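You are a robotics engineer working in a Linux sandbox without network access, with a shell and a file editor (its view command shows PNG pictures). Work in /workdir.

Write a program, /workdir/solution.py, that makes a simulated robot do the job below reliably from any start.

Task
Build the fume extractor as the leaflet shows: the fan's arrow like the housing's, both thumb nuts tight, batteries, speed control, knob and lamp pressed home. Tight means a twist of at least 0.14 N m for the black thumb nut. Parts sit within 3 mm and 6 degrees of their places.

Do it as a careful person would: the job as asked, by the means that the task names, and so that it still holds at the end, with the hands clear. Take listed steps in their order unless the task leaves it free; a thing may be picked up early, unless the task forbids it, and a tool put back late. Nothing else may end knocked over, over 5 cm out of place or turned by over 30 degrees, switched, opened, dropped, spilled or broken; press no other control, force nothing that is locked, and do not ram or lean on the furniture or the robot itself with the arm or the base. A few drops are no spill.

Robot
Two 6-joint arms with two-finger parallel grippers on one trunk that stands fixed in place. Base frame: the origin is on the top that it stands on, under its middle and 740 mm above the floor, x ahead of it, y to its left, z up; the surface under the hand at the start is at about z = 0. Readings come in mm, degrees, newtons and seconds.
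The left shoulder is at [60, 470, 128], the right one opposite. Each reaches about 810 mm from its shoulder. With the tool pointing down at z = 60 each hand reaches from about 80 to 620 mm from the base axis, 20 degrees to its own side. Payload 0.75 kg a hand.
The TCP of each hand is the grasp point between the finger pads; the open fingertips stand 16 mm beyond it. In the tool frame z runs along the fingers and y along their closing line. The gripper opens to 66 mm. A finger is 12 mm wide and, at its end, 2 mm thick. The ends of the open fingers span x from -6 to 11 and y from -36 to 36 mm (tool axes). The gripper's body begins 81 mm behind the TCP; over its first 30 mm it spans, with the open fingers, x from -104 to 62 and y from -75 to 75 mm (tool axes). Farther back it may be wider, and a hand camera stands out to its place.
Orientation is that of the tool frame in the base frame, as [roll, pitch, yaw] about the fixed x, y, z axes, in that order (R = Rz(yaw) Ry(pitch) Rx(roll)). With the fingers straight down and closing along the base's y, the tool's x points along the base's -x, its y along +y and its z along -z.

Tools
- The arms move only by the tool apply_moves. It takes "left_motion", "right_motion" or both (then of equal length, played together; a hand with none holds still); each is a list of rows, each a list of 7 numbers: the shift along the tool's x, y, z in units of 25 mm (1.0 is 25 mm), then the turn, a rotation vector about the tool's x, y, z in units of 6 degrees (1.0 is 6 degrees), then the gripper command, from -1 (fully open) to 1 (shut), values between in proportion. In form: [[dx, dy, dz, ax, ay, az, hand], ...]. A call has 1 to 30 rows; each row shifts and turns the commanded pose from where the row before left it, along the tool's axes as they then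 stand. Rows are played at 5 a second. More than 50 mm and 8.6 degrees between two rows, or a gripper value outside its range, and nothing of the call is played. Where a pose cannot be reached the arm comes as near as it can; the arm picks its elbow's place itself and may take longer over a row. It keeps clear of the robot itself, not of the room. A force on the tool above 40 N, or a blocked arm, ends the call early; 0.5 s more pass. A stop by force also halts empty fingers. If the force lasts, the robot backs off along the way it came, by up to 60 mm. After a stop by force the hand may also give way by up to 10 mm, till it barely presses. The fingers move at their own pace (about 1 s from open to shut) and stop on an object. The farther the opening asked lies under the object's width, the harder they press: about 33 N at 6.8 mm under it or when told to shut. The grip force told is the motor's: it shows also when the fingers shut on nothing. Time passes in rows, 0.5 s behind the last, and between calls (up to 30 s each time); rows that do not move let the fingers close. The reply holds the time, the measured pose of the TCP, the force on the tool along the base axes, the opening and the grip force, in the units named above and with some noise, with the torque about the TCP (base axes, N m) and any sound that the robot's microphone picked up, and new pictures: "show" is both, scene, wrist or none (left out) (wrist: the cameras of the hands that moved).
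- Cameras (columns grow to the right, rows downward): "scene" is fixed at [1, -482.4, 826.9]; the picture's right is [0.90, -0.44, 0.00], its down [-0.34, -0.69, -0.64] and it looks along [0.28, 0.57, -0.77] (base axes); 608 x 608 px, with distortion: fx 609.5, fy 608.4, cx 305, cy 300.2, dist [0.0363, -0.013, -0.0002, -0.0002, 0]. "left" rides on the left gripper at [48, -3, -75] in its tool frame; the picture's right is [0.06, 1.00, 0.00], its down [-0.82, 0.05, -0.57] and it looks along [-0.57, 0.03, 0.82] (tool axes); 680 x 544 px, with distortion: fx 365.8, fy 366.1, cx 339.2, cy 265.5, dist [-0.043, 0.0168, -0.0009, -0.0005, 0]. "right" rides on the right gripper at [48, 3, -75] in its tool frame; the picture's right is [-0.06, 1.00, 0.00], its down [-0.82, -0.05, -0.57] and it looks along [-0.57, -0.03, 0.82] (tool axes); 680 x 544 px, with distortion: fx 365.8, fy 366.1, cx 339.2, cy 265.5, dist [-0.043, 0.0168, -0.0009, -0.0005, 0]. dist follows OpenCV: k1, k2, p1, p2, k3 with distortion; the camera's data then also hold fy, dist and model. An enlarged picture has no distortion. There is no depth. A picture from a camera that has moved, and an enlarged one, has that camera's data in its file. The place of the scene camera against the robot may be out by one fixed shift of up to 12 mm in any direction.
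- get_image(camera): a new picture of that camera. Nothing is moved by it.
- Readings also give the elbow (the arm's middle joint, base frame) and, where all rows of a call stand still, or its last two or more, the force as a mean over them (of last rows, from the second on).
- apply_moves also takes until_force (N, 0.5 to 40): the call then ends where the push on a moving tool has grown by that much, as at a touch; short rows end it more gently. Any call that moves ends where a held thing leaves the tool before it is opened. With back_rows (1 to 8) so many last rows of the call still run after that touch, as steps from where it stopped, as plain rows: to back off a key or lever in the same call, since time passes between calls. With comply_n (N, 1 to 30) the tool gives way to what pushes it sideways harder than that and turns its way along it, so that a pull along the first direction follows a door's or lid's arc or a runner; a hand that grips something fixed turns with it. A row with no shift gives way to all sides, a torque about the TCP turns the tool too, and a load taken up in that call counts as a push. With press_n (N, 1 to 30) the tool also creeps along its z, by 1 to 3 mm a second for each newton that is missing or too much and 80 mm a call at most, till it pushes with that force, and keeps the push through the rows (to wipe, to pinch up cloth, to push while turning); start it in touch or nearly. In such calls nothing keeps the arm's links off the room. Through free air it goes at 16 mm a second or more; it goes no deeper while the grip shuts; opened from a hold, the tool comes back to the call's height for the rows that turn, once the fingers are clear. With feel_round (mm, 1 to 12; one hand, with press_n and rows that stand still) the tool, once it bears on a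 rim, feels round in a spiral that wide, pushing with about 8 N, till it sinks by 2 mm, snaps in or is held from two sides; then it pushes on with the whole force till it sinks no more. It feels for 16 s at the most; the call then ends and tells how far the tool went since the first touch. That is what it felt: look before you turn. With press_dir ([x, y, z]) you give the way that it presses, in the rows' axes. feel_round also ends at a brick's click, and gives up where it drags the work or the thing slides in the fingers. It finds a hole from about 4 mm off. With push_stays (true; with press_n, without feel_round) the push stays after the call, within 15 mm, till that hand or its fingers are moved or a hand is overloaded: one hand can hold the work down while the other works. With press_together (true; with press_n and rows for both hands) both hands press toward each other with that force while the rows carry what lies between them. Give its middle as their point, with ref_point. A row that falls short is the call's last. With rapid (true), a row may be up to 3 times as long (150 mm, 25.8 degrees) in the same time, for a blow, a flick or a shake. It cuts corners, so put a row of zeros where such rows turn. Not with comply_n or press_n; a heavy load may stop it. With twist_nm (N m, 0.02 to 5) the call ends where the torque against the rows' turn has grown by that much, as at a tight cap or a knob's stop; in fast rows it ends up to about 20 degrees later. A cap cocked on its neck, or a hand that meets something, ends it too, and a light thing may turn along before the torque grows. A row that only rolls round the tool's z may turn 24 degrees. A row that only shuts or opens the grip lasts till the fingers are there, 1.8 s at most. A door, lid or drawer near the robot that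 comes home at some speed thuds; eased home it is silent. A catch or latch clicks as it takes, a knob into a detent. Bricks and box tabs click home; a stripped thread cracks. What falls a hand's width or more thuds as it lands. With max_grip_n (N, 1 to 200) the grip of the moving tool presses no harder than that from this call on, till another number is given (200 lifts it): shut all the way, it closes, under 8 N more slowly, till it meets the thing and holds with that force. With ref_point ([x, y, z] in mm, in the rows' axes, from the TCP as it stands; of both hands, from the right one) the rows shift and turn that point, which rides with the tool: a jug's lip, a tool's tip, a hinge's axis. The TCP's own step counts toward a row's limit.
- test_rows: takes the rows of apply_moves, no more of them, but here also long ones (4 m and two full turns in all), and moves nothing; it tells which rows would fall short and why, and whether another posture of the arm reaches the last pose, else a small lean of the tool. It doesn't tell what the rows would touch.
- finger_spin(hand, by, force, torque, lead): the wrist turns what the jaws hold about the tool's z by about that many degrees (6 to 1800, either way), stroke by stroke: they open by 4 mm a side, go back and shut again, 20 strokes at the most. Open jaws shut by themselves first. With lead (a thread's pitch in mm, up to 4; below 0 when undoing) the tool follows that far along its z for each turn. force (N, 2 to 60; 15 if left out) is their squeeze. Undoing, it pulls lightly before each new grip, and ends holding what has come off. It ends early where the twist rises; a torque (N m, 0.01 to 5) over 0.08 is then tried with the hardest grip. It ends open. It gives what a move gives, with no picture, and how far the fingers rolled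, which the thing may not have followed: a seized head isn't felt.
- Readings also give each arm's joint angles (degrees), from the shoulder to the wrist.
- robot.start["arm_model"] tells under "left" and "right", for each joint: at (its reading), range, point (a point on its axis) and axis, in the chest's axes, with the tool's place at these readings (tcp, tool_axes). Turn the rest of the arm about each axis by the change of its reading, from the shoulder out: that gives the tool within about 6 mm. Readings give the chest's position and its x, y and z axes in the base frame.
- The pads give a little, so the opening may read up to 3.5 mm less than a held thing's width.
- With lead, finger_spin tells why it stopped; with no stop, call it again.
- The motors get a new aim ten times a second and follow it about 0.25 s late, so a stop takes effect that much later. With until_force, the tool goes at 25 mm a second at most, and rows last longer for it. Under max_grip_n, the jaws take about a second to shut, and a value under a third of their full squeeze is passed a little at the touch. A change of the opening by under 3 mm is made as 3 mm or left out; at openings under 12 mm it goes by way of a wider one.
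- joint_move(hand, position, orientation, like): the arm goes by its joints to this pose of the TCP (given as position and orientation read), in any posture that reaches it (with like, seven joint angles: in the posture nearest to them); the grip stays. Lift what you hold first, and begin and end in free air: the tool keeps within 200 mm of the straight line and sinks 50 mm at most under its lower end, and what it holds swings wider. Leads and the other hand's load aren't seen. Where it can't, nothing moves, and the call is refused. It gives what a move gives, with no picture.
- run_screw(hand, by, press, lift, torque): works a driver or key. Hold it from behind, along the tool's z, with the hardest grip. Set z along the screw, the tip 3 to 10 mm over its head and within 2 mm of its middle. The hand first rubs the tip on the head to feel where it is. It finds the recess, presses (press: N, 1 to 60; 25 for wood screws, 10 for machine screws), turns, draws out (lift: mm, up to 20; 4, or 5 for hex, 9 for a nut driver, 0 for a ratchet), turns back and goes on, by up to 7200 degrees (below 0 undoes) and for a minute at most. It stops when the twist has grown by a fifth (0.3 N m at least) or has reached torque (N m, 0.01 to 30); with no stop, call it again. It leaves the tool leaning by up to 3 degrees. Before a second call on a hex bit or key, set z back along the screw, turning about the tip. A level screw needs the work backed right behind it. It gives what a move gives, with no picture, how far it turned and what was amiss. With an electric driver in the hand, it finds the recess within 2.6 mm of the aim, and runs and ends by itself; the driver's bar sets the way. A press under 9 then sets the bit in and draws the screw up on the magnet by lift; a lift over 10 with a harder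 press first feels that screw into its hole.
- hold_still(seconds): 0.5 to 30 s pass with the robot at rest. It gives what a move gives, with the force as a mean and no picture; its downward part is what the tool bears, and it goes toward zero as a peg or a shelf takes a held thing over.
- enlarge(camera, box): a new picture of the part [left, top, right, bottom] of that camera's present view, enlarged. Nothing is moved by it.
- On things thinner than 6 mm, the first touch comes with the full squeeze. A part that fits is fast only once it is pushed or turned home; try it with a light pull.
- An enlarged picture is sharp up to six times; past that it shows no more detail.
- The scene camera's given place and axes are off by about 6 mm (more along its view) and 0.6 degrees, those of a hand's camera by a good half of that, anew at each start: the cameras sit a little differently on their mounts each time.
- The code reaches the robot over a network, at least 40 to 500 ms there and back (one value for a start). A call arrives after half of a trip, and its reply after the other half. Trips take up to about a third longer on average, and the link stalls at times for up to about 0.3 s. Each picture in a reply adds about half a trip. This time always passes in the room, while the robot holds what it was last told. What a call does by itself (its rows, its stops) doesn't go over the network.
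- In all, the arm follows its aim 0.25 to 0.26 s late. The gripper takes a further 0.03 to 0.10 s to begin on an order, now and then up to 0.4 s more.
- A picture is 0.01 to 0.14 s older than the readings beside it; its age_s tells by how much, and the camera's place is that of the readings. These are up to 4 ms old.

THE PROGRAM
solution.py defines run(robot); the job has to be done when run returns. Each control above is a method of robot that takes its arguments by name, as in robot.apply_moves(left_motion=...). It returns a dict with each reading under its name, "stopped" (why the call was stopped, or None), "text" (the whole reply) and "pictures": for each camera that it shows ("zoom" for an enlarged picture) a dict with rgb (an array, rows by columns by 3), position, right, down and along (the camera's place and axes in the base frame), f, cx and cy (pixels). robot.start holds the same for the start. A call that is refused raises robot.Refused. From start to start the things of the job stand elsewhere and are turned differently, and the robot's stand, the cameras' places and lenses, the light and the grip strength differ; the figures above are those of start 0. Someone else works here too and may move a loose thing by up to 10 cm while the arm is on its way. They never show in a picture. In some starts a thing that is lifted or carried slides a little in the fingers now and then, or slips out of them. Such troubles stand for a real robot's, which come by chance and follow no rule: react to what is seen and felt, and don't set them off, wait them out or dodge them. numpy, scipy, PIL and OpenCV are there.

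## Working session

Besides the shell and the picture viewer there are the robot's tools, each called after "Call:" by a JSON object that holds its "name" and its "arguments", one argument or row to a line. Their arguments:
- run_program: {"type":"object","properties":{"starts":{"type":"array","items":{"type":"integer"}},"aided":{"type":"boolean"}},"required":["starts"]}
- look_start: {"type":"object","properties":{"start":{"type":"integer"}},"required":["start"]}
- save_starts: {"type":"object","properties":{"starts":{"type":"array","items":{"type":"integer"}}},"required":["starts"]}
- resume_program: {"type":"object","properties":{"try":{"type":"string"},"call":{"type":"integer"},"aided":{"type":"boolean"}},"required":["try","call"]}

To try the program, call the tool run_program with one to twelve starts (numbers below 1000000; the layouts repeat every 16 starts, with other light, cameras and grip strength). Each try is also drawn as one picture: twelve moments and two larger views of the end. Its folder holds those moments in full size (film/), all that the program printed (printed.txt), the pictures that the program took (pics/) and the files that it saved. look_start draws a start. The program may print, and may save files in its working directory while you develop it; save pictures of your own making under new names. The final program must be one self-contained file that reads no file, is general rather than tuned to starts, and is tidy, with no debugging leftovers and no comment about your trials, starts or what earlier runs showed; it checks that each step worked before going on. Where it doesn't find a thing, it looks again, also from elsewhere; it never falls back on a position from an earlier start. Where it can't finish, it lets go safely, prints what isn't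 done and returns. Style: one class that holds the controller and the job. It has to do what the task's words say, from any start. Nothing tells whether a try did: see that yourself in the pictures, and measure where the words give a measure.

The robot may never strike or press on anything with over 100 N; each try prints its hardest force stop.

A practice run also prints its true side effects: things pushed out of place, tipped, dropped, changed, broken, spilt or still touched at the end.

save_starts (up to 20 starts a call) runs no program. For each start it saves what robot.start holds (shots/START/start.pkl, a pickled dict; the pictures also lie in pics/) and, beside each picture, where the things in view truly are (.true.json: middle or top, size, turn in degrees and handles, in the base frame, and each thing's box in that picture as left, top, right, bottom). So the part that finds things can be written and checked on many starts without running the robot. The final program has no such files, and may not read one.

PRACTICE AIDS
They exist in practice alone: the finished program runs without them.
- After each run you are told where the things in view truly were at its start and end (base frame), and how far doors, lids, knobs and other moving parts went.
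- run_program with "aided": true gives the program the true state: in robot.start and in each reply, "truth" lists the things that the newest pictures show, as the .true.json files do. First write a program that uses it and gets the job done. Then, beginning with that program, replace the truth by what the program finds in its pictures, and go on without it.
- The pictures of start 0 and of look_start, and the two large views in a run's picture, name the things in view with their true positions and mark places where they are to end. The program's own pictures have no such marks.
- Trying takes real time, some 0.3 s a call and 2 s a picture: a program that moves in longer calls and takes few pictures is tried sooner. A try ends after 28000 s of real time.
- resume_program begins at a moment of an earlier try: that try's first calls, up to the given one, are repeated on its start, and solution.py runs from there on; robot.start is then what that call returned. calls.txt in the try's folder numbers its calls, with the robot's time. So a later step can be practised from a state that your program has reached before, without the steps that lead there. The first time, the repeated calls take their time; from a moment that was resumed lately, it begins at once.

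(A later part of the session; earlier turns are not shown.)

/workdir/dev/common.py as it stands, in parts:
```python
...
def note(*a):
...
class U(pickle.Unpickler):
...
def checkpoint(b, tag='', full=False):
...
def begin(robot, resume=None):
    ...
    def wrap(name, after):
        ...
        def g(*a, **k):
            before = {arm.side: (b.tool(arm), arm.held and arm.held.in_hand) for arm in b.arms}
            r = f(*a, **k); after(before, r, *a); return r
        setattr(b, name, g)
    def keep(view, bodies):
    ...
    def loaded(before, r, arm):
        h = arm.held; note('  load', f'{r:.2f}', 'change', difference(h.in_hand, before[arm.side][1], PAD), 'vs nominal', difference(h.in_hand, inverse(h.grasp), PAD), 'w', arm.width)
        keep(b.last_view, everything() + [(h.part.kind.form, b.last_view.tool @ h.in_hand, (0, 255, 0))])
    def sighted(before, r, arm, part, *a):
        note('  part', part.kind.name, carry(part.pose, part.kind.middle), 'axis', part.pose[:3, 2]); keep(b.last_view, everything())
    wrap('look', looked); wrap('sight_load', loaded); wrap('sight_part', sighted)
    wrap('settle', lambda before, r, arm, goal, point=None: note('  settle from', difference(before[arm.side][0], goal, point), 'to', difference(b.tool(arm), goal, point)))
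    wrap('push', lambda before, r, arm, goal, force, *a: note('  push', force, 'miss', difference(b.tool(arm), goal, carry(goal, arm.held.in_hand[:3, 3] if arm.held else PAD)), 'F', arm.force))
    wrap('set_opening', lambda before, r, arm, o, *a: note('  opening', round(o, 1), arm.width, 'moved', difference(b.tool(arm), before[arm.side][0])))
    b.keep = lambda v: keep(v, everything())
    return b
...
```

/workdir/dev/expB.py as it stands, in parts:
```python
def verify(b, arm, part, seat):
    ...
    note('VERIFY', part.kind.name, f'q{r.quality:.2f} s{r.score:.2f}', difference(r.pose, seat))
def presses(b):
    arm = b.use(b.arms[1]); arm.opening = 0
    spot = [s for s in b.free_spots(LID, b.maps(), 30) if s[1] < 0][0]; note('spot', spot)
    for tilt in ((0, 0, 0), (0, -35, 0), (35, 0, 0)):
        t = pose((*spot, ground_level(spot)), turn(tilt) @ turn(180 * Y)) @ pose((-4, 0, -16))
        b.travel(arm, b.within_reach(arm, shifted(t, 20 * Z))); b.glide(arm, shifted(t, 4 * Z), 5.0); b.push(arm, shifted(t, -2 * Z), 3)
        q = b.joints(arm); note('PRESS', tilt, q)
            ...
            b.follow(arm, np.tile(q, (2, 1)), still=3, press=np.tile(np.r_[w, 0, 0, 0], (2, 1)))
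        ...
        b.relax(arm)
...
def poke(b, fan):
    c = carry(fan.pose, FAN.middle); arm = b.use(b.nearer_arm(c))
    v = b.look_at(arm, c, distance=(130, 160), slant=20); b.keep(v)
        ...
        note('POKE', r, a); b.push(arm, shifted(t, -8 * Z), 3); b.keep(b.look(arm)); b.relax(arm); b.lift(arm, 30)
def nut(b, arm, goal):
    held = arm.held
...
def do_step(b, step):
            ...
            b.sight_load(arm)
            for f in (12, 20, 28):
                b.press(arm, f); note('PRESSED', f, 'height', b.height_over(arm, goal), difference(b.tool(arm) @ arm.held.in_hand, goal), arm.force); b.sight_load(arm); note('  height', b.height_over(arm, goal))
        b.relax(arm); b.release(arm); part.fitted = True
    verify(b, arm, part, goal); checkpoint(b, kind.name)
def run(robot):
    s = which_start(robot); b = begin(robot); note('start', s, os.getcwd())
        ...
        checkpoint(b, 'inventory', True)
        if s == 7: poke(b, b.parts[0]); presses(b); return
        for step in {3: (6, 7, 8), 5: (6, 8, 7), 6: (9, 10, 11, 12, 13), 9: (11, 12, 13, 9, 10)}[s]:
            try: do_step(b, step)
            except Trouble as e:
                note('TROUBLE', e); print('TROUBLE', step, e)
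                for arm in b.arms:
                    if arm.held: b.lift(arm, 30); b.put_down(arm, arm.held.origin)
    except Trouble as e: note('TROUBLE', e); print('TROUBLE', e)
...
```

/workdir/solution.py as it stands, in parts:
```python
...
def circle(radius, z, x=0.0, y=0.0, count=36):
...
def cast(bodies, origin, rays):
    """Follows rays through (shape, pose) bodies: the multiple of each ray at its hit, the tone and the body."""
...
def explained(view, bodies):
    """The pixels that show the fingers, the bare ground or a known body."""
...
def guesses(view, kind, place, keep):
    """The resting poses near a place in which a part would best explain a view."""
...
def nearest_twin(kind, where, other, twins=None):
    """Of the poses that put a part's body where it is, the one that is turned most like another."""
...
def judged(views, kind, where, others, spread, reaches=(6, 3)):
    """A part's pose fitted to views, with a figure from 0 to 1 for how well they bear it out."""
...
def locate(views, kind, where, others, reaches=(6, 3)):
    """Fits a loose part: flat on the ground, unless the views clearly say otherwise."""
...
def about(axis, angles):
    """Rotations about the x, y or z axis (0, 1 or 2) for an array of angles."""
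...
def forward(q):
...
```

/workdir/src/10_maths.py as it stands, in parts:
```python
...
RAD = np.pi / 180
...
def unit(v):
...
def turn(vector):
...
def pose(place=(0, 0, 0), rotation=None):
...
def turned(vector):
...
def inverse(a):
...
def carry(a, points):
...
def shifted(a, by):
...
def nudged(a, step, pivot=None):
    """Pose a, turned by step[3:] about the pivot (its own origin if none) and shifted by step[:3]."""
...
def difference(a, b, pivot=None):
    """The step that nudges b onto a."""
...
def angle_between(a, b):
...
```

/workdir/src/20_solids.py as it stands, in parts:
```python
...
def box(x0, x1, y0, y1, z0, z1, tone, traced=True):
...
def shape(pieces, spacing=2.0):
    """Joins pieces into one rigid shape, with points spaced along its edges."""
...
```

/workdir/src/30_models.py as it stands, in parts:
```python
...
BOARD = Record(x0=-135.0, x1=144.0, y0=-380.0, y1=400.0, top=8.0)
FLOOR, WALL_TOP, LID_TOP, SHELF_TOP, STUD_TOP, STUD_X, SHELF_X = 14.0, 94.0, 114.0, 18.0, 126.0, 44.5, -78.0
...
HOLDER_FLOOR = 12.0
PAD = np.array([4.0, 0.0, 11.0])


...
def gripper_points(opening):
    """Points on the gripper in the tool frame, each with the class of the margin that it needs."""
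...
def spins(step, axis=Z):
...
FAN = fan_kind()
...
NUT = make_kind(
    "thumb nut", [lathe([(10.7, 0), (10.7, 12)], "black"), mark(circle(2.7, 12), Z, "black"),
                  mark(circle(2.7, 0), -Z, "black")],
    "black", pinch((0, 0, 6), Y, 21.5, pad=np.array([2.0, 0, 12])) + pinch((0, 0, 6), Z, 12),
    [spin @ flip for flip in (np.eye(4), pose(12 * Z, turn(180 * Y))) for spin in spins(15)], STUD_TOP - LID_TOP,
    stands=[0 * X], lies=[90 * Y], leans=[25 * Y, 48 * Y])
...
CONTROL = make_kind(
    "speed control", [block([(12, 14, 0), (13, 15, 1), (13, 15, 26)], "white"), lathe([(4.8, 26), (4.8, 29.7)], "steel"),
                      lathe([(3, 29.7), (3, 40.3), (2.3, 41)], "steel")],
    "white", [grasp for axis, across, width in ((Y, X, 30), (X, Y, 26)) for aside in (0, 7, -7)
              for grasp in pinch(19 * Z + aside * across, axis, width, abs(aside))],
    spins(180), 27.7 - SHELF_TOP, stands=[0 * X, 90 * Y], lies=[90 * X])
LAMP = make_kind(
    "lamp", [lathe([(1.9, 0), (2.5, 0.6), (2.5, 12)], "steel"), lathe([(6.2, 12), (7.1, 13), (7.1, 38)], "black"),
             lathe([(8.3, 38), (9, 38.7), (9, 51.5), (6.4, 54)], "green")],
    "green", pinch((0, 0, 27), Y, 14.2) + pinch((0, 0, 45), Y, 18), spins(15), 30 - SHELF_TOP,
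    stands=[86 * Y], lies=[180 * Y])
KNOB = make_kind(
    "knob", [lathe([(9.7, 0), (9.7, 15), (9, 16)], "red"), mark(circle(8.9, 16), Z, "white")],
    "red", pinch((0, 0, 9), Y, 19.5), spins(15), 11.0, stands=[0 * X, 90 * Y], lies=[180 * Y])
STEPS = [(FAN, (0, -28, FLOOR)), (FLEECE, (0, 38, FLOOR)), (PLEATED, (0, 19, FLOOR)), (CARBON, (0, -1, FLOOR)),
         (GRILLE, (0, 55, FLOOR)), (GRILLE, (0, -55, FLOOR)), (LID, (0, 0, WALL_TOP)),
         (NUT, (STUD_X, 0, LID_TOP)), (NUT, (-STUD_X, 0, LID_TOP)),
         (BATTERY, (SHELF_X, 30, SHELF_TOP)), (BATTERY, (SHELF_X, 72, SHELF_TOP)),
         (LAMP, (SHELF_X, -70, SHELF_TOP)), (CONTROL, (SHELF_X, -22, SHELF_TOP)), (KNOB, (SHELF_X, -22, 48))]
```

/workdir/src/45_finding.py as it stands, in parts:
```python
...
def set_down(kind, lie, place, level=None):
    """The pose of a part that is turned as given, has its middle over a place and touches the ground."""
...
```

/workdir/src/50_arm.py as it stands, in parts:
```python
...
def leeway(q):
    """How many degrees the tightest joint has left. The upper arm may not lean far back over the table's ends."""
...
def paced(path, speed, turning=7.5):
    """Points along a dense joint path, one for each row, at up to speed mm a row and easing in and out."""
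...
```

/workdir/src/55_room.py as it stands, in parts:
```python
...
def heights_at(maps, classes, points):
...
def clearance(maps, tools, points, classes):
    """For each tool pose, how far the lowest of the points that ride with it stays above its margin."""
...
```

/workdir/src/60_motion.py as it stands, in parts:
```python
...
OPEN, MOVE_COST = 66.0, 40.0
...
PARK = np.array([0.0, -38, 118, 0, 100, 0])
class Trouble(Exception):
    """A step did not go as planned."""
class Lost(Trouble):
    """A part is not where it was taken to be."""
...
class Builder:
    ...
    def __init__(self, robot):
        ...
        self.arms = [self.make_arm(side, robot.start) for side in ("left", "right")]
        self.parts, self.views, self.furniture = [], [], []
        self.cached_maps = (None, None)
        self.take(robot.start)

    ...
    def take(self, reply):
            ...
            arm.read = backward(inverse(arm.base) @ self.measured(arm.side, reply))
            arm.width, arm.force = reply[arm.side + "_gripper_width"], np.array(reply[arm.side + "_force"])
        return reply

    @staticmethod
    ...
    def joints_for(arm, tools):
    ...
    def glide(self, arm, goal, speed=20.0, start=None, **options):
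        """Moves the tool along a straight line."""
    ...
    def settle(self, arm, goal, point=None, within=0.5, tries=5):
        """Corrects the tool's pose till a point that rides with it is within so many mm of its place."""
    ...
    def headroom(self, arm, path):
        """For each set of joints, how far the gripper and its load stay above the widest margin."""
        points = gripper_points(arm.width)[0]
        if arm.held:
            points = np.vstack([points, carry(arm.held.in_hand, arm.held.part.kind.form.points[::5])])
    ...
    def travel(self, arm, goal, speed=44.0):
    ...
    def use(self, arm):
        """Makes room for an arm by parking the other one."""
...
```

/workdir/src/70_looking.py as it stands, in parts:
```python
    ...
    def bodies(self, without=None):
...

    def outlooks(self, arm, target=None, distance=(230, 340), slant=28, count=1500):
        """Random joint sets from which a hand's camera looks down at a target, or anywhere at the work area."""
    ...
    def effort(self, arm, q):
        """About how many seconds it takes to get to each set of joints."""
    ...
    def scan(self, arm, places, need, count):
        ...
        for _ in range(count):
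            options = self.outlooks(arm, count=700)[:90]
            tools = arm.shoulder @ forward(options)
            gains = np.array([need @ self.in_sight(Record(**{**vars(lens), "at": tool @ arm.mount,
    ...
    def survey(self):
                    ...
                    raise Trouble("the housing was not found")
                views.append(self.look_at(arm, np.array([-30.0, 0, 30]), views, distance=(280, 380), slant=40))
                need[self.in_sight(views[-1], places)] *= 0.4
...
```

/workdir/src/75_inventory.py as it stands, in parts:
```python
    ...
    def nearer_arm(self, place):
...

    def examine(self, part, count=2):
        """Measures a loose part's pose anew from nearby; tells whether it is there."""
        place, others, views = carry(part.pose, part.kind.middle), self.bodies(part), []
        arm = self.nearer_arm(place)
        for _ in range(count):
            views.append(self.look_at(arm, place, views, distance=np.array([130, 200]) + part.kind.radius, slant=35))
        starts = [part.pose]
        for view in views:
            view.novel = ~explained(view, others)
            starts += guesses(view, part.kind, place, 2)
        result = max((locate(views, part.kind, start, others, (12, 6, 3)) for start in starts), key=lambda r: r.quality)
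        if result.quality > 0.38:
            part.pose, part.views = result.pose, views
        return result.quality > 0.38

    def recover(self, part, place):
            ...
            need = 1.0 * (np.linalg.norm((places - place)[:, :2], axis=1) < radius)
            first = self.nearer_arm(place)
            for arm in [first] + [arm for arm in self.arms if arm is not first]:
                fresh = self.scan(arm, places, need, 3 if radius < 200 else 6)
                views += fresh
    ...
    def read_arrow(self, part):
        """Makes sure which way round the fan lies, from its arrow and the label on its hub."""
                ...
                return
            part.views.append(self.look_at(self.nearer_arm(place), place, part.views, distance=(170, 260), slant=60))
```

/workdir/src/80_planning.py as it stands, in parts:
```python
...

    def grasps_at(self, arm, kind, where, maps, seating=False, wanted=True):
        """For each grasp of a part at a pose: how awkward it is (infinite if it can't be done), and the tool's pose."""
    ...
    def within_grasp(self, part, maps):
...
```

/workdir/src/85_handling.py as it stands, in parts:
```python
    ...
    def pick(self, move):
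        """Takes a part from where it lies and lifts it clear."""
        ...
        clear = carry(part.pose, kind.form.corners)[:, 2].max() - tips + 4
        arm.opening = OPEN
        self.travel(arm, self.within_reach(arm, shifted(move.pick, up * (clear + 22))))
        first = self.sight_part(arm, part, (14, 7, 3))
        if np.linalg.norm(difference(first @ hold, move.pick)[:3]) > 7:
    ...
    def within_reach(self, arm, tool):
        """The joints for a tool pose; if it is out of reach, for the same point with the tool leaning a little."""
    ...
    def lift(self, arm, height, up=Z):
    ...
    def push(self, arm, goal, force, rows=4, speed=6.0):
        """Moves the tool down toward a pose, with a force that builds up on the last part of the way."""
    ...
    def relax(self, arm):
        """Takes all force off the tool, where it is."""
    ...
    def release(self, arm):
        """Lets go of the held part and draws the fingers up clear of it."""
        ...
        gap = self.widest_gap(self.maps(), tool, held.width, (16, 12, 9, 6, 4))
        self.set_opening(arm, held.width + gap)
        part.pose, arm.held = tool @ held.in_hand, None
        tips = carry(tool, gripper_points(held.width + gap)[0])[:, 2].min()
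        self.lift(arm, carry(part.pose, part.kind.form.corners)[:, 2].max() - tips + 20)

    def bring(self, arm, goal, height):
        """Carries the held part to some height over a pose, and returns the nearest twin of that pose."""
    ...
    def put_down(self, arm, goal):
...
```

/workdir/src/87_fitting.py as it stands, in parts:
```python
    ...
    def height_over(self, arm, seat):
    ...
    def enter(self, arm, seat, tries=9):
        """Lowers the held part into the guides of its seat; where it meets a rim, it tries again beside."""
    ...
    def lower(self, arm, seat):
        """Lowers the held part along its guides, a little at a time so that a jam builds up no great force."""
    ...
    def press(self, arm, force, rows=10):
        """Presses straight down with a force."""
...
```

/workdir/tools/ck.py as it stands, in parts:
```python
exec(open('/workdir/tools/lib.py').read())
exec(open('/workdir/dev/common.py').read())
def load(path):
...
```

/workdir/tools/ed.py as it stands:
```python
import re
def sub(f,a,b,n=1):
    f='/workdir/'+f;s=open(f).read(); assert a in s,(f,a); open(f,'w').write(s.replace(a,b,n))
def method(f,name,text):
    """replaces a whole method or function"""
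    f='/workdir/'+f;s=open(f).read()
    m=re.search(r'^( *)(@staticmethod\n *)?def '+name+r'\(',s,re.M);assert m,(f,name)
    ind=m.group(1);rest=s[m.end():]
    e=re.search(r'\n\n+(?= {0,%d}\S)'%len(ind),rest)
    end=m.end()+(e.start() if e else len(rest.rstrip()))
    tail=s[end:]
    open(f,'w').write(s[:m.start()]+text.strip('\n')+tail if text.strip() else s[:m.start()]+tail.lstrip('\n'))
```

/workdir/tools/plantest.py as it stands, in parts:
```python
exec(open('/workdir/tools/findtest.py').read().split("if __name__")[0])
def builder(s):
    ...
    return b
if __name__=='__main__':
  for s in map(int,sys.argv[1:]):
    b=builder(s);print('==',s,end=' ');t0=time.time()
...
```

```bash
cd /workdir; python3 - <<'E'
import sys;sys.path.insert(0,'/workdir/tools')
from ed import *
method('src/80_planning.py','grasps_at','''
    def awkwardness(self, arm, tools, openings, maps, rise=30.0):
        """A cost for each tool pose: infinite if the arm can't get there or the gripper has no room."""
        low, high = self.joints_for(arm, tools), self.joints_for(arm, shifted(tools, Z * rise))
        spare = np.where(np.abs(high - low).max(1) < 70, np.minimum(leeway(low), leeway(high)), -1)
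        room = np.full(len(tools), -1.0)
        for opening in set(openings):
            some = (openings == opening) & (spare > 1)
            room[some] = sum(share * clearance(maps, tools[some], *gripper_points(opening + more)).clip(-99, 6)
                             for more, share in ((0, 0.75), (9, 0.02)))
        cost = (3 * (np.arccos(-tools[:, 2, 2].clip(-1, 1)) / (30 * RAD)) ** 2 + 40 / np.maximum(spare, 1)
                + 12 / (1 + np.maximum(room, 0)) + (low[:, 3] / 45) ** 2 + (low[:, 5] / 110) ** 2)
        return np.where(room > 0, cost, np.inf)

    def easiest(self, paths, opening, maps):
        """Of some paths of the tool, the easiest one with the arm for it; None if there is none."""
        tools = paths.reshape(-1, 4, 4)
        costs = np.array([
            self.awkwardness(arm, tools, np.full(len(tools), opening), maps).reshape(paths.shape[:2]).max(1)
            + np.where(np.ptp(self.joints_for(arm, paths)[..., 5], axis=1) < 180, 0, np.inf) for arm in self.arms])
        side, path = np.unravel_index(costs.argmin(), costs.shape)
        return Record(arm=self.arms[side], tools=paths[path], cost=costs.min()) if np.isfinite(costs.min()) else None

    def grasps_at(self, arm, kind, where, maps, seating=False, wanted=True):
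        """For each grasp of a part at a pose: its cost (infinite if it can't be done) and the tool's pose."""
        costs, best = np.full(len(kind.tools), np.inf), np.zeros((len(kind.tools), 4, 4))
        lies = where @ kind.twins
        up = np.einsum("tj,gjk->tgk", lies[:, 2, :3], kind.tools[:, :3, :3])
        steepest = 3 if seating and kind is NUT else 66
        twin, grasp = np.nonzero((np.abs(up[..., 1]) < 0.42) & (up[..., 2] < -np.cos(steepest * RAD)) & wanted)
        tools = lies[twin] @ kind.tools[grasp]
        cost = kind.costs[grasp] + 60 * np.abs(tools[:, 2, 1]) + self.awkwardness(
            arm, tools, kind.widths[grasp] + (4 if seating else 7), maps, kind.entry + 3 if seating else 30)
        for i in np.argsort(-cost):
            costs[grasp[i]], best[grasp[i]] = cost[i], tools[i]
        return costs, best
''')
sub('src/60_motion.py','''        self.parts, self.views, self.furniture = [], [], []
''','''        self.parts, self.views, self.furniture, self.heard = [], [], [], []
''')
sub('src/60_motion.py','''            arm.width, arm.force = reply[arm.side + "_gripper_width"], np.array(reply[arm.side + "_force"])
''','''            arm.width, arm.force = reply[arm.side + "_gripper_width"], np.array(reply[arm.side + "_force"])
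        self.heard += [line for line in reply["text"].splitlines() if line.startswith("heard")]
''')
sub('src/30_models.py','''         (LAMP, (SHELF_X, -70, SHELF_TOP)), (CONTROL, (SHELF_X, -22, SHELF_TOP)), (KNOB''','''         (CONTROL, (SHELF_X, -22, SHELF_TOP)), (LAMP, (SHELF_X, -70, SHELF_TOP)), (KNOB''')
E
cat > src/86_sliding.py <<'E'
    # ------------------------------------------------------------ moving things that can't be grasped

    def slide_plan(self, part, goal, maps):
        """How two fingertips on top of a part can slide it to a pose, if nothing is in its way."""
        kind = part.kind
        middle = carry(part.pose, kind.middle)
        step = difference(goal, part.pose, middle)
        stages = [nudged(np.eye(4), step * share, middle) for share in np.linspace(0, 1, 16)]
        outline = carry(part.pose, kind.form.points)
        floor = max(outline[:, 2].min(), BOARD.top) + 2
        if heights_at(maps, 0, np.array([carry(stage, outline) for stage in stages[2:]])).max() > floor:
            return None
        opening = np.clip(1.6 * np.linalg.norm((outline - middle)[:, :2], axis=1).mean() - 22, 0, 50)
        touch = pose((*middle[:2], outline[:, 2].max()))
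        tools = np.array([touch @ spin @ turned(180 * Y) @ pose(-TIP) for spin in spins(15)])
        plan = self.easiest(np.array(stages)[None, ::3] @ tools[:, None], opening, maps)
        return plan and Record(**vars(plan), opening=opening, goal=goal)

    def slide(self, part, plan):
        arm = self.use(plan.arm)
        arm.opening = plan.opening
        self.travel(arm, self.within_reach(arm, shifted(plan.tools[0], 18 * Z)))
        self.glide(arm, shifted(plan.tools[0], 4 * Z), 6.0)
        self.push(arm, plan.tools[0], 3.0, rows=1, speed=3.0)
        path = self.joints_for(arm, np.array([nudged(tool, np.zeros(6)) for tool in plan.tools]))
        self.follow(arm, paced(path, 7.0, 3.0), still=2, learn=False, press_n=5.0)
        part.pose, part.views = plan.goal, []
        self.lift(arm, 25.0)
        if not self.examine(part):
            raise Lost(f"the {part.kind.name} did not slide as meant", part)

    def tip_plan(self, y, maps):
        """How the fingertips can tip a flat fan up over the board's near edge, at some place along it."""
        edge, touch = np.array([BOARD.x0, y, BOARD.top]), np.array([-80.0, 0, 16.5 - BOARD.top])
        if heights_at(maps, 2, edge + np.array([(x, v, 0) for x in range(-80, 30, 5) for v in range(-40, 41, 5)])
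                      ).max() > BOARD.top:
            return None
        angles = np.linspace(0, 95, 20)
        tips = edge + np.array([turn(Y * angle) @ touch for angle in angles])
        paths = [[pose(tip, turn(Y * (angle / 4 - 18)) @ turn(180 * X)) @ pose(-TIP - 5.5 * X)
                  for tip, angle in zip(tips, angles)]]
        plan = self.easiest(np.array(paths), 40.0, maps)
        return plan and Record(**vars(plan), edge=edge, pushes=unit(edge - tips))

    def tip_up(self, part, plan):
        arm = self.use(plan.arm)
        arm.opening = 40.0
        behind = carry(part.pose, part.kind.form.corners)[:, 0].min() - (BOARD.x0 - 80) - 7
        start = shifted(plan.tools[0], X * behind)
        self.travel(arm, self.within_reach(arm, shifted(start, 25 * Z)))
        self.look(arm)
        self.glide(arm, start, 7.0)
        self.settle(arm, start, within=1.2, tries=3)
        self.glide(arm, plan.tools[0], 4.0, learn=False)
        rows = np.r_[0, 0, 0, np.arange(len(plan.tools))]
        forces = plan.pushes[rows] * np.minimum(3 + 2.5 * np.arange(len(rows)), 9)[:, None]
        self.follow(arm, self.joints_for(arm, plan.tools[rows]), still=2, press=np.c_[forces, 0 * forces])
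        self.relax(arm)
        part.pose, part.views = nudged(nudged(part.pose, np.r_[-behind - 7, 0, 0, 0, 0, 0]),
                                       np.r_[0, 0, 0, 90 * Y], plan.edge), []
        self.lift(arm, 25.0)
        if not self.examine(part):
            raise Lost("the fan did not stand up", part)

    def stand_up(self, part):
        """A fan that lies flat is too wide for the fingers: it is slid to the board's edge and tipped up over it."""
        maps, middle = self.maps(part), carry(part.pose, part.kind.middle)
        askew = (np.arctan2(part.pose[1, 0], part.pose[0, 0]) / RAD + 45) % 90 - 45
        plan = self.tip_plan(middle[1], maps)
        if plan and abs(askew) < 9 and -62 < middle[0] - BOARD.x0 < -36:
            return self.tip_up(part, plan)
        for y in sorted(np.arange(-330.0, 331, 10), key=lambda y: abs(y - middle[1])):
            goal = set_down(part.kind, turned(-askew * Z) @ part.pose, np.array([BOARD.x0 - 49, y]))
            plan = all(self.tip_plan(y + off, maps) for off in (-12, 12)) and self.slide_plan(part, goal, maps)
            if plan:
                return self.slide(part, plan)
        raise Trouble("the fan lies flat where it can't be stood up")

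E
python3 - <<'E'
import sys;sys.path.insert(0,'/workdir/tools')
from ed import *
sub('src/86_sliding.py','''        path = self.joints_for(arm, np.array([nudged(tool, np.zeros(6)) for tool in plan.tools]))
        self.follow(arm, paced(path, 7.0, 3.0), still=2, learn=False, press_n=5.0)
''','''        self.follow(arm, paced(self.joints_for(arm, plan.tools), 7.0, 3.0), still=2, learn=False, press_n=5.0)
''')
sub('src/30_models.py','''PAD = np.array([4.0, 0.0, 11.0])
''','''PAD, TIP = np.array([4.0, 0.0, 11.0]), np.array([4.5, 0.0, 15.5])
''')
E
cat > tools/dry.py <<'E'
exec(open('/workdir/tools/plantest.py').read().split("if __name__=='__main__':\n  for s")[0])
class Dry(Builder):
    def regain_aim(s,arm): pass
    def joints(s,arm): return arm.q
    def follow(s,arm,path,still=1,learn=True,press=None,**o):
        jump=np.abs(np.diff(np.vstack([arm.q,path]),axis=0)).max()
        if jump>20: print(' JUMP',round(jump),end='')
        if leeway(path).min()<-3: print(' LEE',leeway(path).min().round(),sys._getframe(1).f_code.co_name,end='')
        arm.q=path[-1];arm.width=arm.held.width if arm.held else arm.opening;s.rows+=len(path)+still+2.5;return dict(stopped=None)
    def set_opening(s,arm,o,**k): arm.opening=o;arm.width=o if o else s.w
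    def look(s,arm): pass
    def sight_part(s,arm,part,r): return part.pose
    def sight_load(s,arm): return 1
    def examine(s,part,count=2): return True
def dry(s):
    b=builder(s);b.__class__=Dry;b.rows=0;b.heard=[]
    b.furniture+=[box(-560, 400, y + 118 * np.sign(y), 720 * np.sign(y), 0, 900, "white") for y in (arm.shoulder[1, 3] for arm in b.arms)]
    for arm in b.arms: arm.q=PARK.copy();arm.held=None;arm.width=arm.opening=66.
    return b
tl=lambda t:round(angle_between(t[:3,2],-Z))
def go(b,m):
    b.w=m.width;print(f' {m.arm.side[0]}w{m.width:.0f} {tl(m.pick)}>{tl(m.goal@inverse(m.part.pose)@m.pick)}',end='');b.pick(m)
    if not m.seating: return b.put_down(m.arm,m.goal)
    g=b.bring(m.arm,m.goal,m.part.kind.entry+16);b.enter(m.arm,g);b.lower(m.arm,g);b.release(m.arm)
if __name__=='__main__':
  for s in map(int,sys.argv[1:]):
    b=dry(s);print('==',s,end=' ');t0=time.time()
    for i,p in enumerate(b.parts):
        if i>6 and p.pose is not None and not b.within_grasp(p,b.maps(p,STEPS[:i])):
            m=b.plan(p,i,aside=True);print('ASIDE',p.kind.name,carry(p.pose,p.kind.middle).round(),end='');m and go(b,m);print(' |',end=' ')
    for step,(kind,seat) in enumerate(STEPS):
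        ps=[p for p in b.parts if p.kind is kind and not p.fitted and p.pose is not None]
        if not ps: print(kind.name,'none');continue
        p=ps[0]
        try:
            while kind is FAN and abs(p.pose[2,1])>.9: print('stand',carry(p.pose,FAN.middle).round(),end=' ');b.stand_up(p)
            print(kind.name.split()[0][:4],end=':')
            for i in range(5):
                ms=[m for m in (b.plan(p,step) for p in ps) if m]
                if not ms: raise Trouble('NO PLAN')
                m=min(ms,key=lambda m:m.cost);p=m.part;go(b,m)
                if m.seating: break
        except Trouble as e:
            print(' TROUBLE',e,end='');p.pose=pose(seat)
            for arm in b.arms: arm.held=None;arm.q=PARK.copy()
        p.fitted=True;print(' |',end=' ')
    print(round(time.time()-t0),'s',round(b.rows/5),'sim')
E
(python3 tools/dry.py 0 2 4 5 6 8 > /tmp/a.txt 2>&1 & python3 tools/dry.py 9 10 11 12 14 15 > /tmp/b.txt 2>&1; wait); cat /tmp/a.txt /tmp/b.txt | sed 's/flee:[^|]*| plea:[^|]*| carb:[^|]*| gril: [lr]w22 [0-9]*>[0-9]* | gril: [lr]w22 [0-9]*>[0-9]* | lid: [lr]w14 [0-9]*>[0-9]* |/../'
```

```text
== 0 ASIDE speed control [-107. -317.   16.] | fan: lw25 7>7 | .. thum: lw22 22>0 | thum: rw22 0>0 | batt: lw38 30>60 lw20 7>7 | batt: rw38 0>0 lw38 45>45 | spee: rw30 6>3 rw30 56>34 | lamp: rw18 30>64 | knob: rw20 11>11 | 33 s 411 sim
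== 2 ASIDE battery [106.  40.  18.] lw38 0>0 | fan: lw25 7>8 | .. thum: rw22 0>0 lw22 0>0 | thum: rw22 0>0 | batt: rw38 37>53 rw20 8>7 | batt: lw38 38>52 | spee: rw30 45>42 | lamp: rw18 30>60 | knob: rw20 8>0 rw20 45>45 | 34 s 451 sim
== 4 stand [-208.  156.   13.] stand [-184.  160.   13.] fan: lw25 8>8 | .. thum: rw22 0>0 lw22 0>0 | thum: rw22 0>0 | batt: rw38 53>38 rw20 8>7 | batt: lw38 1>0 lw38 37>53 | spee: rw30 4>0 rw30 52>38 | lamp: rw14 41>49 | knob: rw20 11>11 | 36 s 464 sim
== 5 fan: lw25 7>7 | .. thum: rw22 0>0 lw22 0>0 | thum: rw22 0>0 | batt: rw38 30>52 rw20 7>7 | batt: lw38 53>38 | spee: rw30 9>15 rw30 56>34 | lamp: rw14 4>0 rw18 41>45 | knob: lw20 15>15 | 33 s 441 sim
== 6 fan: lw25 12>12 | .. thum: rw22 0>0 lw22 0>0 | thum: rw22 0>0 | batt: rw38 0>0 rw38 37>53 lw20 7>7 | batt: lw38 0>0 lw38 37>53 | spee: rw30 53>34 | lamp: rw14 44>52 | knob: rw20 4>4 | 37 s 434 sim
== 8 ASIDE speed control [-133.  -36.   16.] | fan: lw25 12>12 | .. thum: rw22 0>0 lw22 0>0 | thum: rw22 0>0 | batt: rw38 30>60 LEE -4.0 travel rw20 7>7 | batt: rw38 0>0 lw38 37>53 | spee: TROUBLE NO PLAN | lamp: rw14 34>56 | knob: rw20 5>0 rw20 45>45 | 32 s 406 sim
== 9 fan: lw25 19>19 | .. thum: rw22 0>0 lw22 0>0 | thum: rw22 0>0 | batt: rw38 0>0 rw38 38>52 lw20 7>7 | batt: lw38 15>15 lw38 38>52 | spee: rw30 3>4 rw30 56>34 | lamp: rw18 47>45 | knob: rw20 11>11 | 40 s 454 sim
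== 10 fan: lw25 23>23 lw25 8>8 | .. thum: rw22 6>0 lw22 0>0 | thum: rw22 5>0 | batt: rw38 33>52 rw20 8>7 | batt: rw38 2>0 lw38 38>52 | spee: TROUBLE NO PLAN | lamp: rw14 37>52 TROUBLE there is no free way for the arm | knob: lw20 4>4 | 37 s 382 sim
== 11 fan: lw25 7>7 | .. thum: rw22 0>0 lw22 0>0 | thum: rw22 3>3 rw22 0>0 | batt: rw38 30>60 rw20 7>8 | batt: lw38 15>15 lw38 37>53 | spee: lw30 53>34 | lamp: rw18 30>64 | knob: rw20 4>4 | 38 s 434 sim
== 12 stand [-198.  -15.   13.] stand [-184.  150.   13.] fan: lw25 8>8 | .. thum: rw22 0>0 lw22 0>0 | thum: rw22 0>0 | batt: rw38 38>52 rw20 8>8 | batt: lw38 0>0 lw38 37>53 | spee: rw30 52>34 | lamp: rw18 48>42 | knob: rw20 4>4 | 31 s 438 sim
== 14 fan: lw25 19>19 | .. thum: rw22 0>0 lw22 0>0 | thum: lw22 15>15 lw22 0>0 | batt: rw38 38>53 rw20 7>7 | batt: rw38 0>0 lw38 37>53 | spee: rw30 49>38 | lamp: rw14 36>57 | knob: rw20 4>4 | 32 s 435 sim
== 15 fan: rw25 18>18 | .. thum: rw22 0>0 | thum: rw22 0>0 | batt: rw38 0>0 rw38 37>53 rw20 8>8 | batt: rw38 8>8 lw38 38>52 | spee: rw30 14>3 rw30 48>42 | lamp: rw18 42>48 | knob: rw20 4>4 | 34 s 430 sim
```

```bash
cd /workdir; python3 - <<'E'
import sys;sys.path.insert(0,'/workdir/tools')
from ed import *
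method('src/70_looking.py','outlooks','''
    def outlooks(self, arm, target=None, distance=(230, 340), slant=(0, 28), count=1500):
        """Random joint sets from which a hand's camera looks down at a target, or anywhere at the work area."""
        draw = self.random.uniform
        targets = np.c_[draw(-280, 160, count), draw(-400, 400, count), np.zeros(count)] if target is None else target
        looking = about(2, draw(0, 360, count)) @ about(1, 180 - np.sqrt(draw(*np.square(slant), count)))
        tools = np.tile(np.eye(4), (count, 1, 1))
        tools[:, :3, :3] = looking @ about(2, draw(0, 360, count)) @ about(1, np.full(count, 14.0))
        tools[:, :3, 3] = (targets - looking[..., 2] * draw(*distance, count)[:, None]
                           - tools[:, :3, :3] @ arm.mount[:3, 3])
        q = self.joints_for(arm, tools)
        q = q[(leeway(q) > 4) & (np.abs(q[:, 3]) < 70)]
        q = q[self.headroom(arm, q) > (12 if len(arm.sightings) > 2 else 35)]
        return q[clearance(self.maps(), arm.shoulder @ forward(q), *gripper_points(OPEN)) > 0]
''')
method('src/70_looking.py','look_at','''
    def look_at(self, target, unlike=(), part=None, arms=None, **limits):
        """Looks at a place from nearby, with nothing in between, and from another side than earlier views did."""
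        choices = []
        for arm in arms or self.arms:
            options = self.outlooks(arm, target, **limits)
            cameras = arm.shoulder @ forward(options) @ arm.mount
            rays = cameras[:, :3, 3] - target
            novelty = np.min([np.linalg.norm(unit(rays) - unit(view.at[:3, 3] - target), axis=1)
                              + 0.2 * np.linalg.norm(cameras[:, :3, 0] - view.at[:3, 0], axis=1) for view in unlike]
                             + [np.full(len(options), 0.9)], 0)
            hidden = sum(cast(self.bodies(part), target + 0.5 * corner, rays)[0] < 1
                         for corner in circle(part.kind.radius, 4, count=5)) if part else 0
            costs = self.effort(arm, options) - 10 * novelty + 4 * hidden + 5 * self.parked(arm)
            choices += [(costs.min(), arm, options[costs.argmin()])] if len(options) else []
        if not choices:
            raise Trouble("a place can't be looked at")
        _, arm, q = min(choices, key=lambda choice: choice[0])
        arm.opening = OPEN
        self.travel(self.use(arm), q)
        return self.look(arm)
''')
sub('src/70_looking.py','self.look_at(arm, np.array([-30.0, 0, 30]), views, distance=(280, 380), slant=40)','self.look_at(np.array([-30.0, 0, 30]), views, arms=[arm], distance=(280, 380), slant=(0, 40))')
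sub('src/70_looking.py','''            options = self.outlooks(arm, count=700)[:90]
''','''            arm.opening = OPEN
            options = self.outlooks(arm, count=700)[:90]
''')
method('src/60_motion.py','use','''
    def parked(self, arm):
        return np.abs(self.joints(arm) - PARK)[:3].max() < 8

    def use(self, arm):
        """Makes room for an arm by parking the other one."""
        for other in self.arms:
            if other is not arm and not self.parked(other):
                self.travel(other, PARK)
        return arm
''')
sub('src/60_motion.py','''        points = gripper_points(arm.width)[0]
''','''        points = gripper_points(round(max(arm.width, arm.opening)))[0]
''')
method('src/75_inventory.py','nearer_arm','')
method('src/75_inventory.py','examine','''
    def examine(self, part, count=2):
        """Measures a loose part's pose anew from nearby; tells whether it is there."""
        place, others, views = carry(part.pose, part.kind.middle), self.bodies(part), []
        for _ in range(count):
            views.append(self.look_at(place, views, part, distance=np.add((130, 200), part.kind.radius), slant=(0, 35)))
        starts = [part.pose]
        for view in views:
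            view.novel = ~explained(view, others)
            starts += guesses(view, part.kind, place, 2)
        result = max((locate(views, part.kind, start, others, (12, 6, 3)) for start in starts), key=lambda r: r.quality)
        if result.quality > 0.38:
            part.pose, part.views = result.pose, views
        return result.quality > 0.38
''')
sub('src/75_inventory.py','''            first = self.nearer_arm(place)
            for arm in [first] + [arm for arm in self.arms if arm is not first]:
''','''            for arm in sorted(self.arms, key=lambda arm: np.linalg.norm(arm.shoulder[:3, 3] - place)):
''')
sub('src/75_inventory.py','self.look_at(self.nearer_arm(place), place, part.views, distance=(170, 260), slant=60)','self.look_at(place, part.views, part, distance=(170, 260), slant=(25, 60))')
sub('src/85_handling.py','''        self.set_opening(arm, held.width + gap)
        part.pose, arm.held = tool @ held.in_hand, None
''','''        part.pose, arm.held = tool @ held.in_hand, None
        self.set_opening(arm, held.width + gap)
''')
s=open('/workdir/src/87_fitting.py').read()
s+='''    def gauge(self, part, seat, views):
        """Measures from the side how high a part stands over its seat."""
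        kind, others = part.kind, self.bodies(part)
        seat = nearest_twin(kind, seat, part.pose)
        for _ in range(4):
            heights = {0, 4, 8, round(np.clip(part.pose[2, 3] - seat[2, 3], 0, None) / 4) * 4}
            results = [judged(views, kind, shifted(seat, Z * height), others, [0.5, 0.5, 3, 1, 1, 1])
                       for height in heights if views]
            best = max(results, key=lambda result: result.quality, default=None)
            if best and best.quality > 0.25 and best.information[2, 2] > 30:
                part.pose = best.pose
                return best.pose[2, 3] - seat[2, 3]
            views = views[-1:] + [self.look_at(carry(seat, kind.form.high * Z), views, part,
                                               distance=(150, 230), slant=(22, 48))]
        raise Lost(f"the {kind.name} is not in its seat", part)

    def press_down(self, part, force):
        """Presses on top of a part with the fingertips, which straddle the speed control's shaft."""
        top, opening = (26.0, 15.0) if part.kind is CONTROL else (part.kind.form.high[2], 0.0)
        touch = pose(part.pose[:3, 3] + top * Z)
        tools = [touch @ spin @ turned((180 + lean) * Y) @ pose(-TIP) for spin in spins(15) for lean in (0, 9, -9, 18, -18)]
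        plan = self.easiest(np.array(tools)[:, None], opening, self.maps(part))
        if not plan:
            raise Trouble(f"there is no room to press the {part.kind.name}")
        arm, tool = self.use(plan.arm), plan.tools[0]
        arm.opening = opening
        self.travel(arm, self.within_reach(arm, shifted(tool, 22 * Z)))
        self.look(arm)
        self.glide(arm, shifted(tool, 4 * Z), 7.0)
        self.settle(arm, shifted(tool, 4 * Z), touch[:3, 3], within=1.0, tries=3)
        self.push(arm, shifted(tool, -Z), 5.0, rows=2, speed=3.0)
        self.press(arm, force)
        self.lift(arm, 25.0)

'''
open('/workdir/src/87_fitting.py','w').write(s)
s=open('/workdir/dev/expB.py').read()
a=s.index('def presses');b=s.index('def nut(')
s=s[:a]+s[b:]
s=s.replace('''            for f in (12, 20, 28):
                b.press(arm, f); note('PRESSED', f, 'height', b.height_over(arm, goal), difference(b.tool(arm) @ arm.held.in_hand, goal), arm.force); b.sight_load(arm); note('  height', b.height_over(arm, goal))
        b.relax(arm); b.release(arm); part.fitted = True
    verify(b, arm, part, goal); checkpoint(b, kind.name)
''','''            b.press(arm, 14); note('PRESSED height', b.height_over(arm, goal), difference(b.tool(arm) @ arm.held.in_hand, goal), arm.force)
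        b.relax(arm); b.release(arm); part.fitted = True
    note('GAUGE', b.gauge(part, goal, [b.look(arm)])); b.keep(b.last_view)
    if step > 8:
        for f in (20, 30):
            b.press_down(part, f); note('GAUGE after', f, b.gauge(part, goal, [])); b.keep(b.last_view)
    checkpoint(b, kind.name)
''').replace('''        if s == 7: poke(b, b.parts[0]); presses(b); return
        for step in {3: (6, 7, 8), 5: (6, 8, 7), 6: (9, 10, 11, 12, 13), 9: (11, 12, 13, 9, 10)}[s]:
            try: do_step(b, step)
''','''        for step in {3: (6, 7, 8), 5: (6, 8, 7), 6: (9, 10, 11, 13), 9: (11, 13, 12, 9), 7: (0,), 12: (0,)}[s]:
            try:
                if step == 0:
                    fan = b.parts[0]
                    for _ in range(5):
                        if abs(fan.pose[2, 1]) < .8: break
                        b.stand_up(fan); note('FAN', carry(fan.pose, FAN.middle), fan.pose[:3, 1], fan.pose[:3, 0]); b.keep(b.last_view); checkpoint(b)
                    b.read_arrow(fan)
                do_step(b, step)
''').replace("                    if arm.held: b.lift(arm, 30); b.put_down(arm, arm.held.origin)","                    if arm.held and not isinstance(e, Lost): b.lift(arm, 30); b.put_down(arm, arm.held.origin)\n                return")
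open('/workdir/dev/expB.py','w').write(s)
sub('dev/common.py',"""    wrap('set_opening'""","""    wrap('follow', lambda before, r, arm, path, **k: note('  followed', len(path), difference(b.tool(arm), arm.shoulder @ forward(path[-1])), arm.force) if sys._getframe(2).f_code.co_name in ('slide', 'tip_up') else 0)
    wrap('set_opening'""")
sub('dev/common.py',"after(before, r, *a); return r","after(before, r, *a[:after.__code__.co_argcount - 2]); return r")
E
python3 tools/build.py dev/common.py dev/expB.py; python3 -m pyflakes solution.py 2>&1 | grep -v "redefinition\|imported but" | head; python3 tools/dry.py 12 | cut -c1-300
```

```text
python3.13: No module named pyflakes
== 12 stand [-198.  -15.   13.] stand [-184.  150.   13.] fan: lw25 8>8 | flee: lw22 1>0 | plea: lw22 0>0 | carb: lw22 8>8 | gril: lw22 0>0 | gril: lw22 14>15 | lid: lw14 0>0 | thum: rw22 0>0 lw22 0>0 | thum: rw22 0>0 | batt: rw38 38>52 rw20 8>8 | batt: lw38 0>0 lw38 37>53 | spee: rw30 52>34 | lamp:
```

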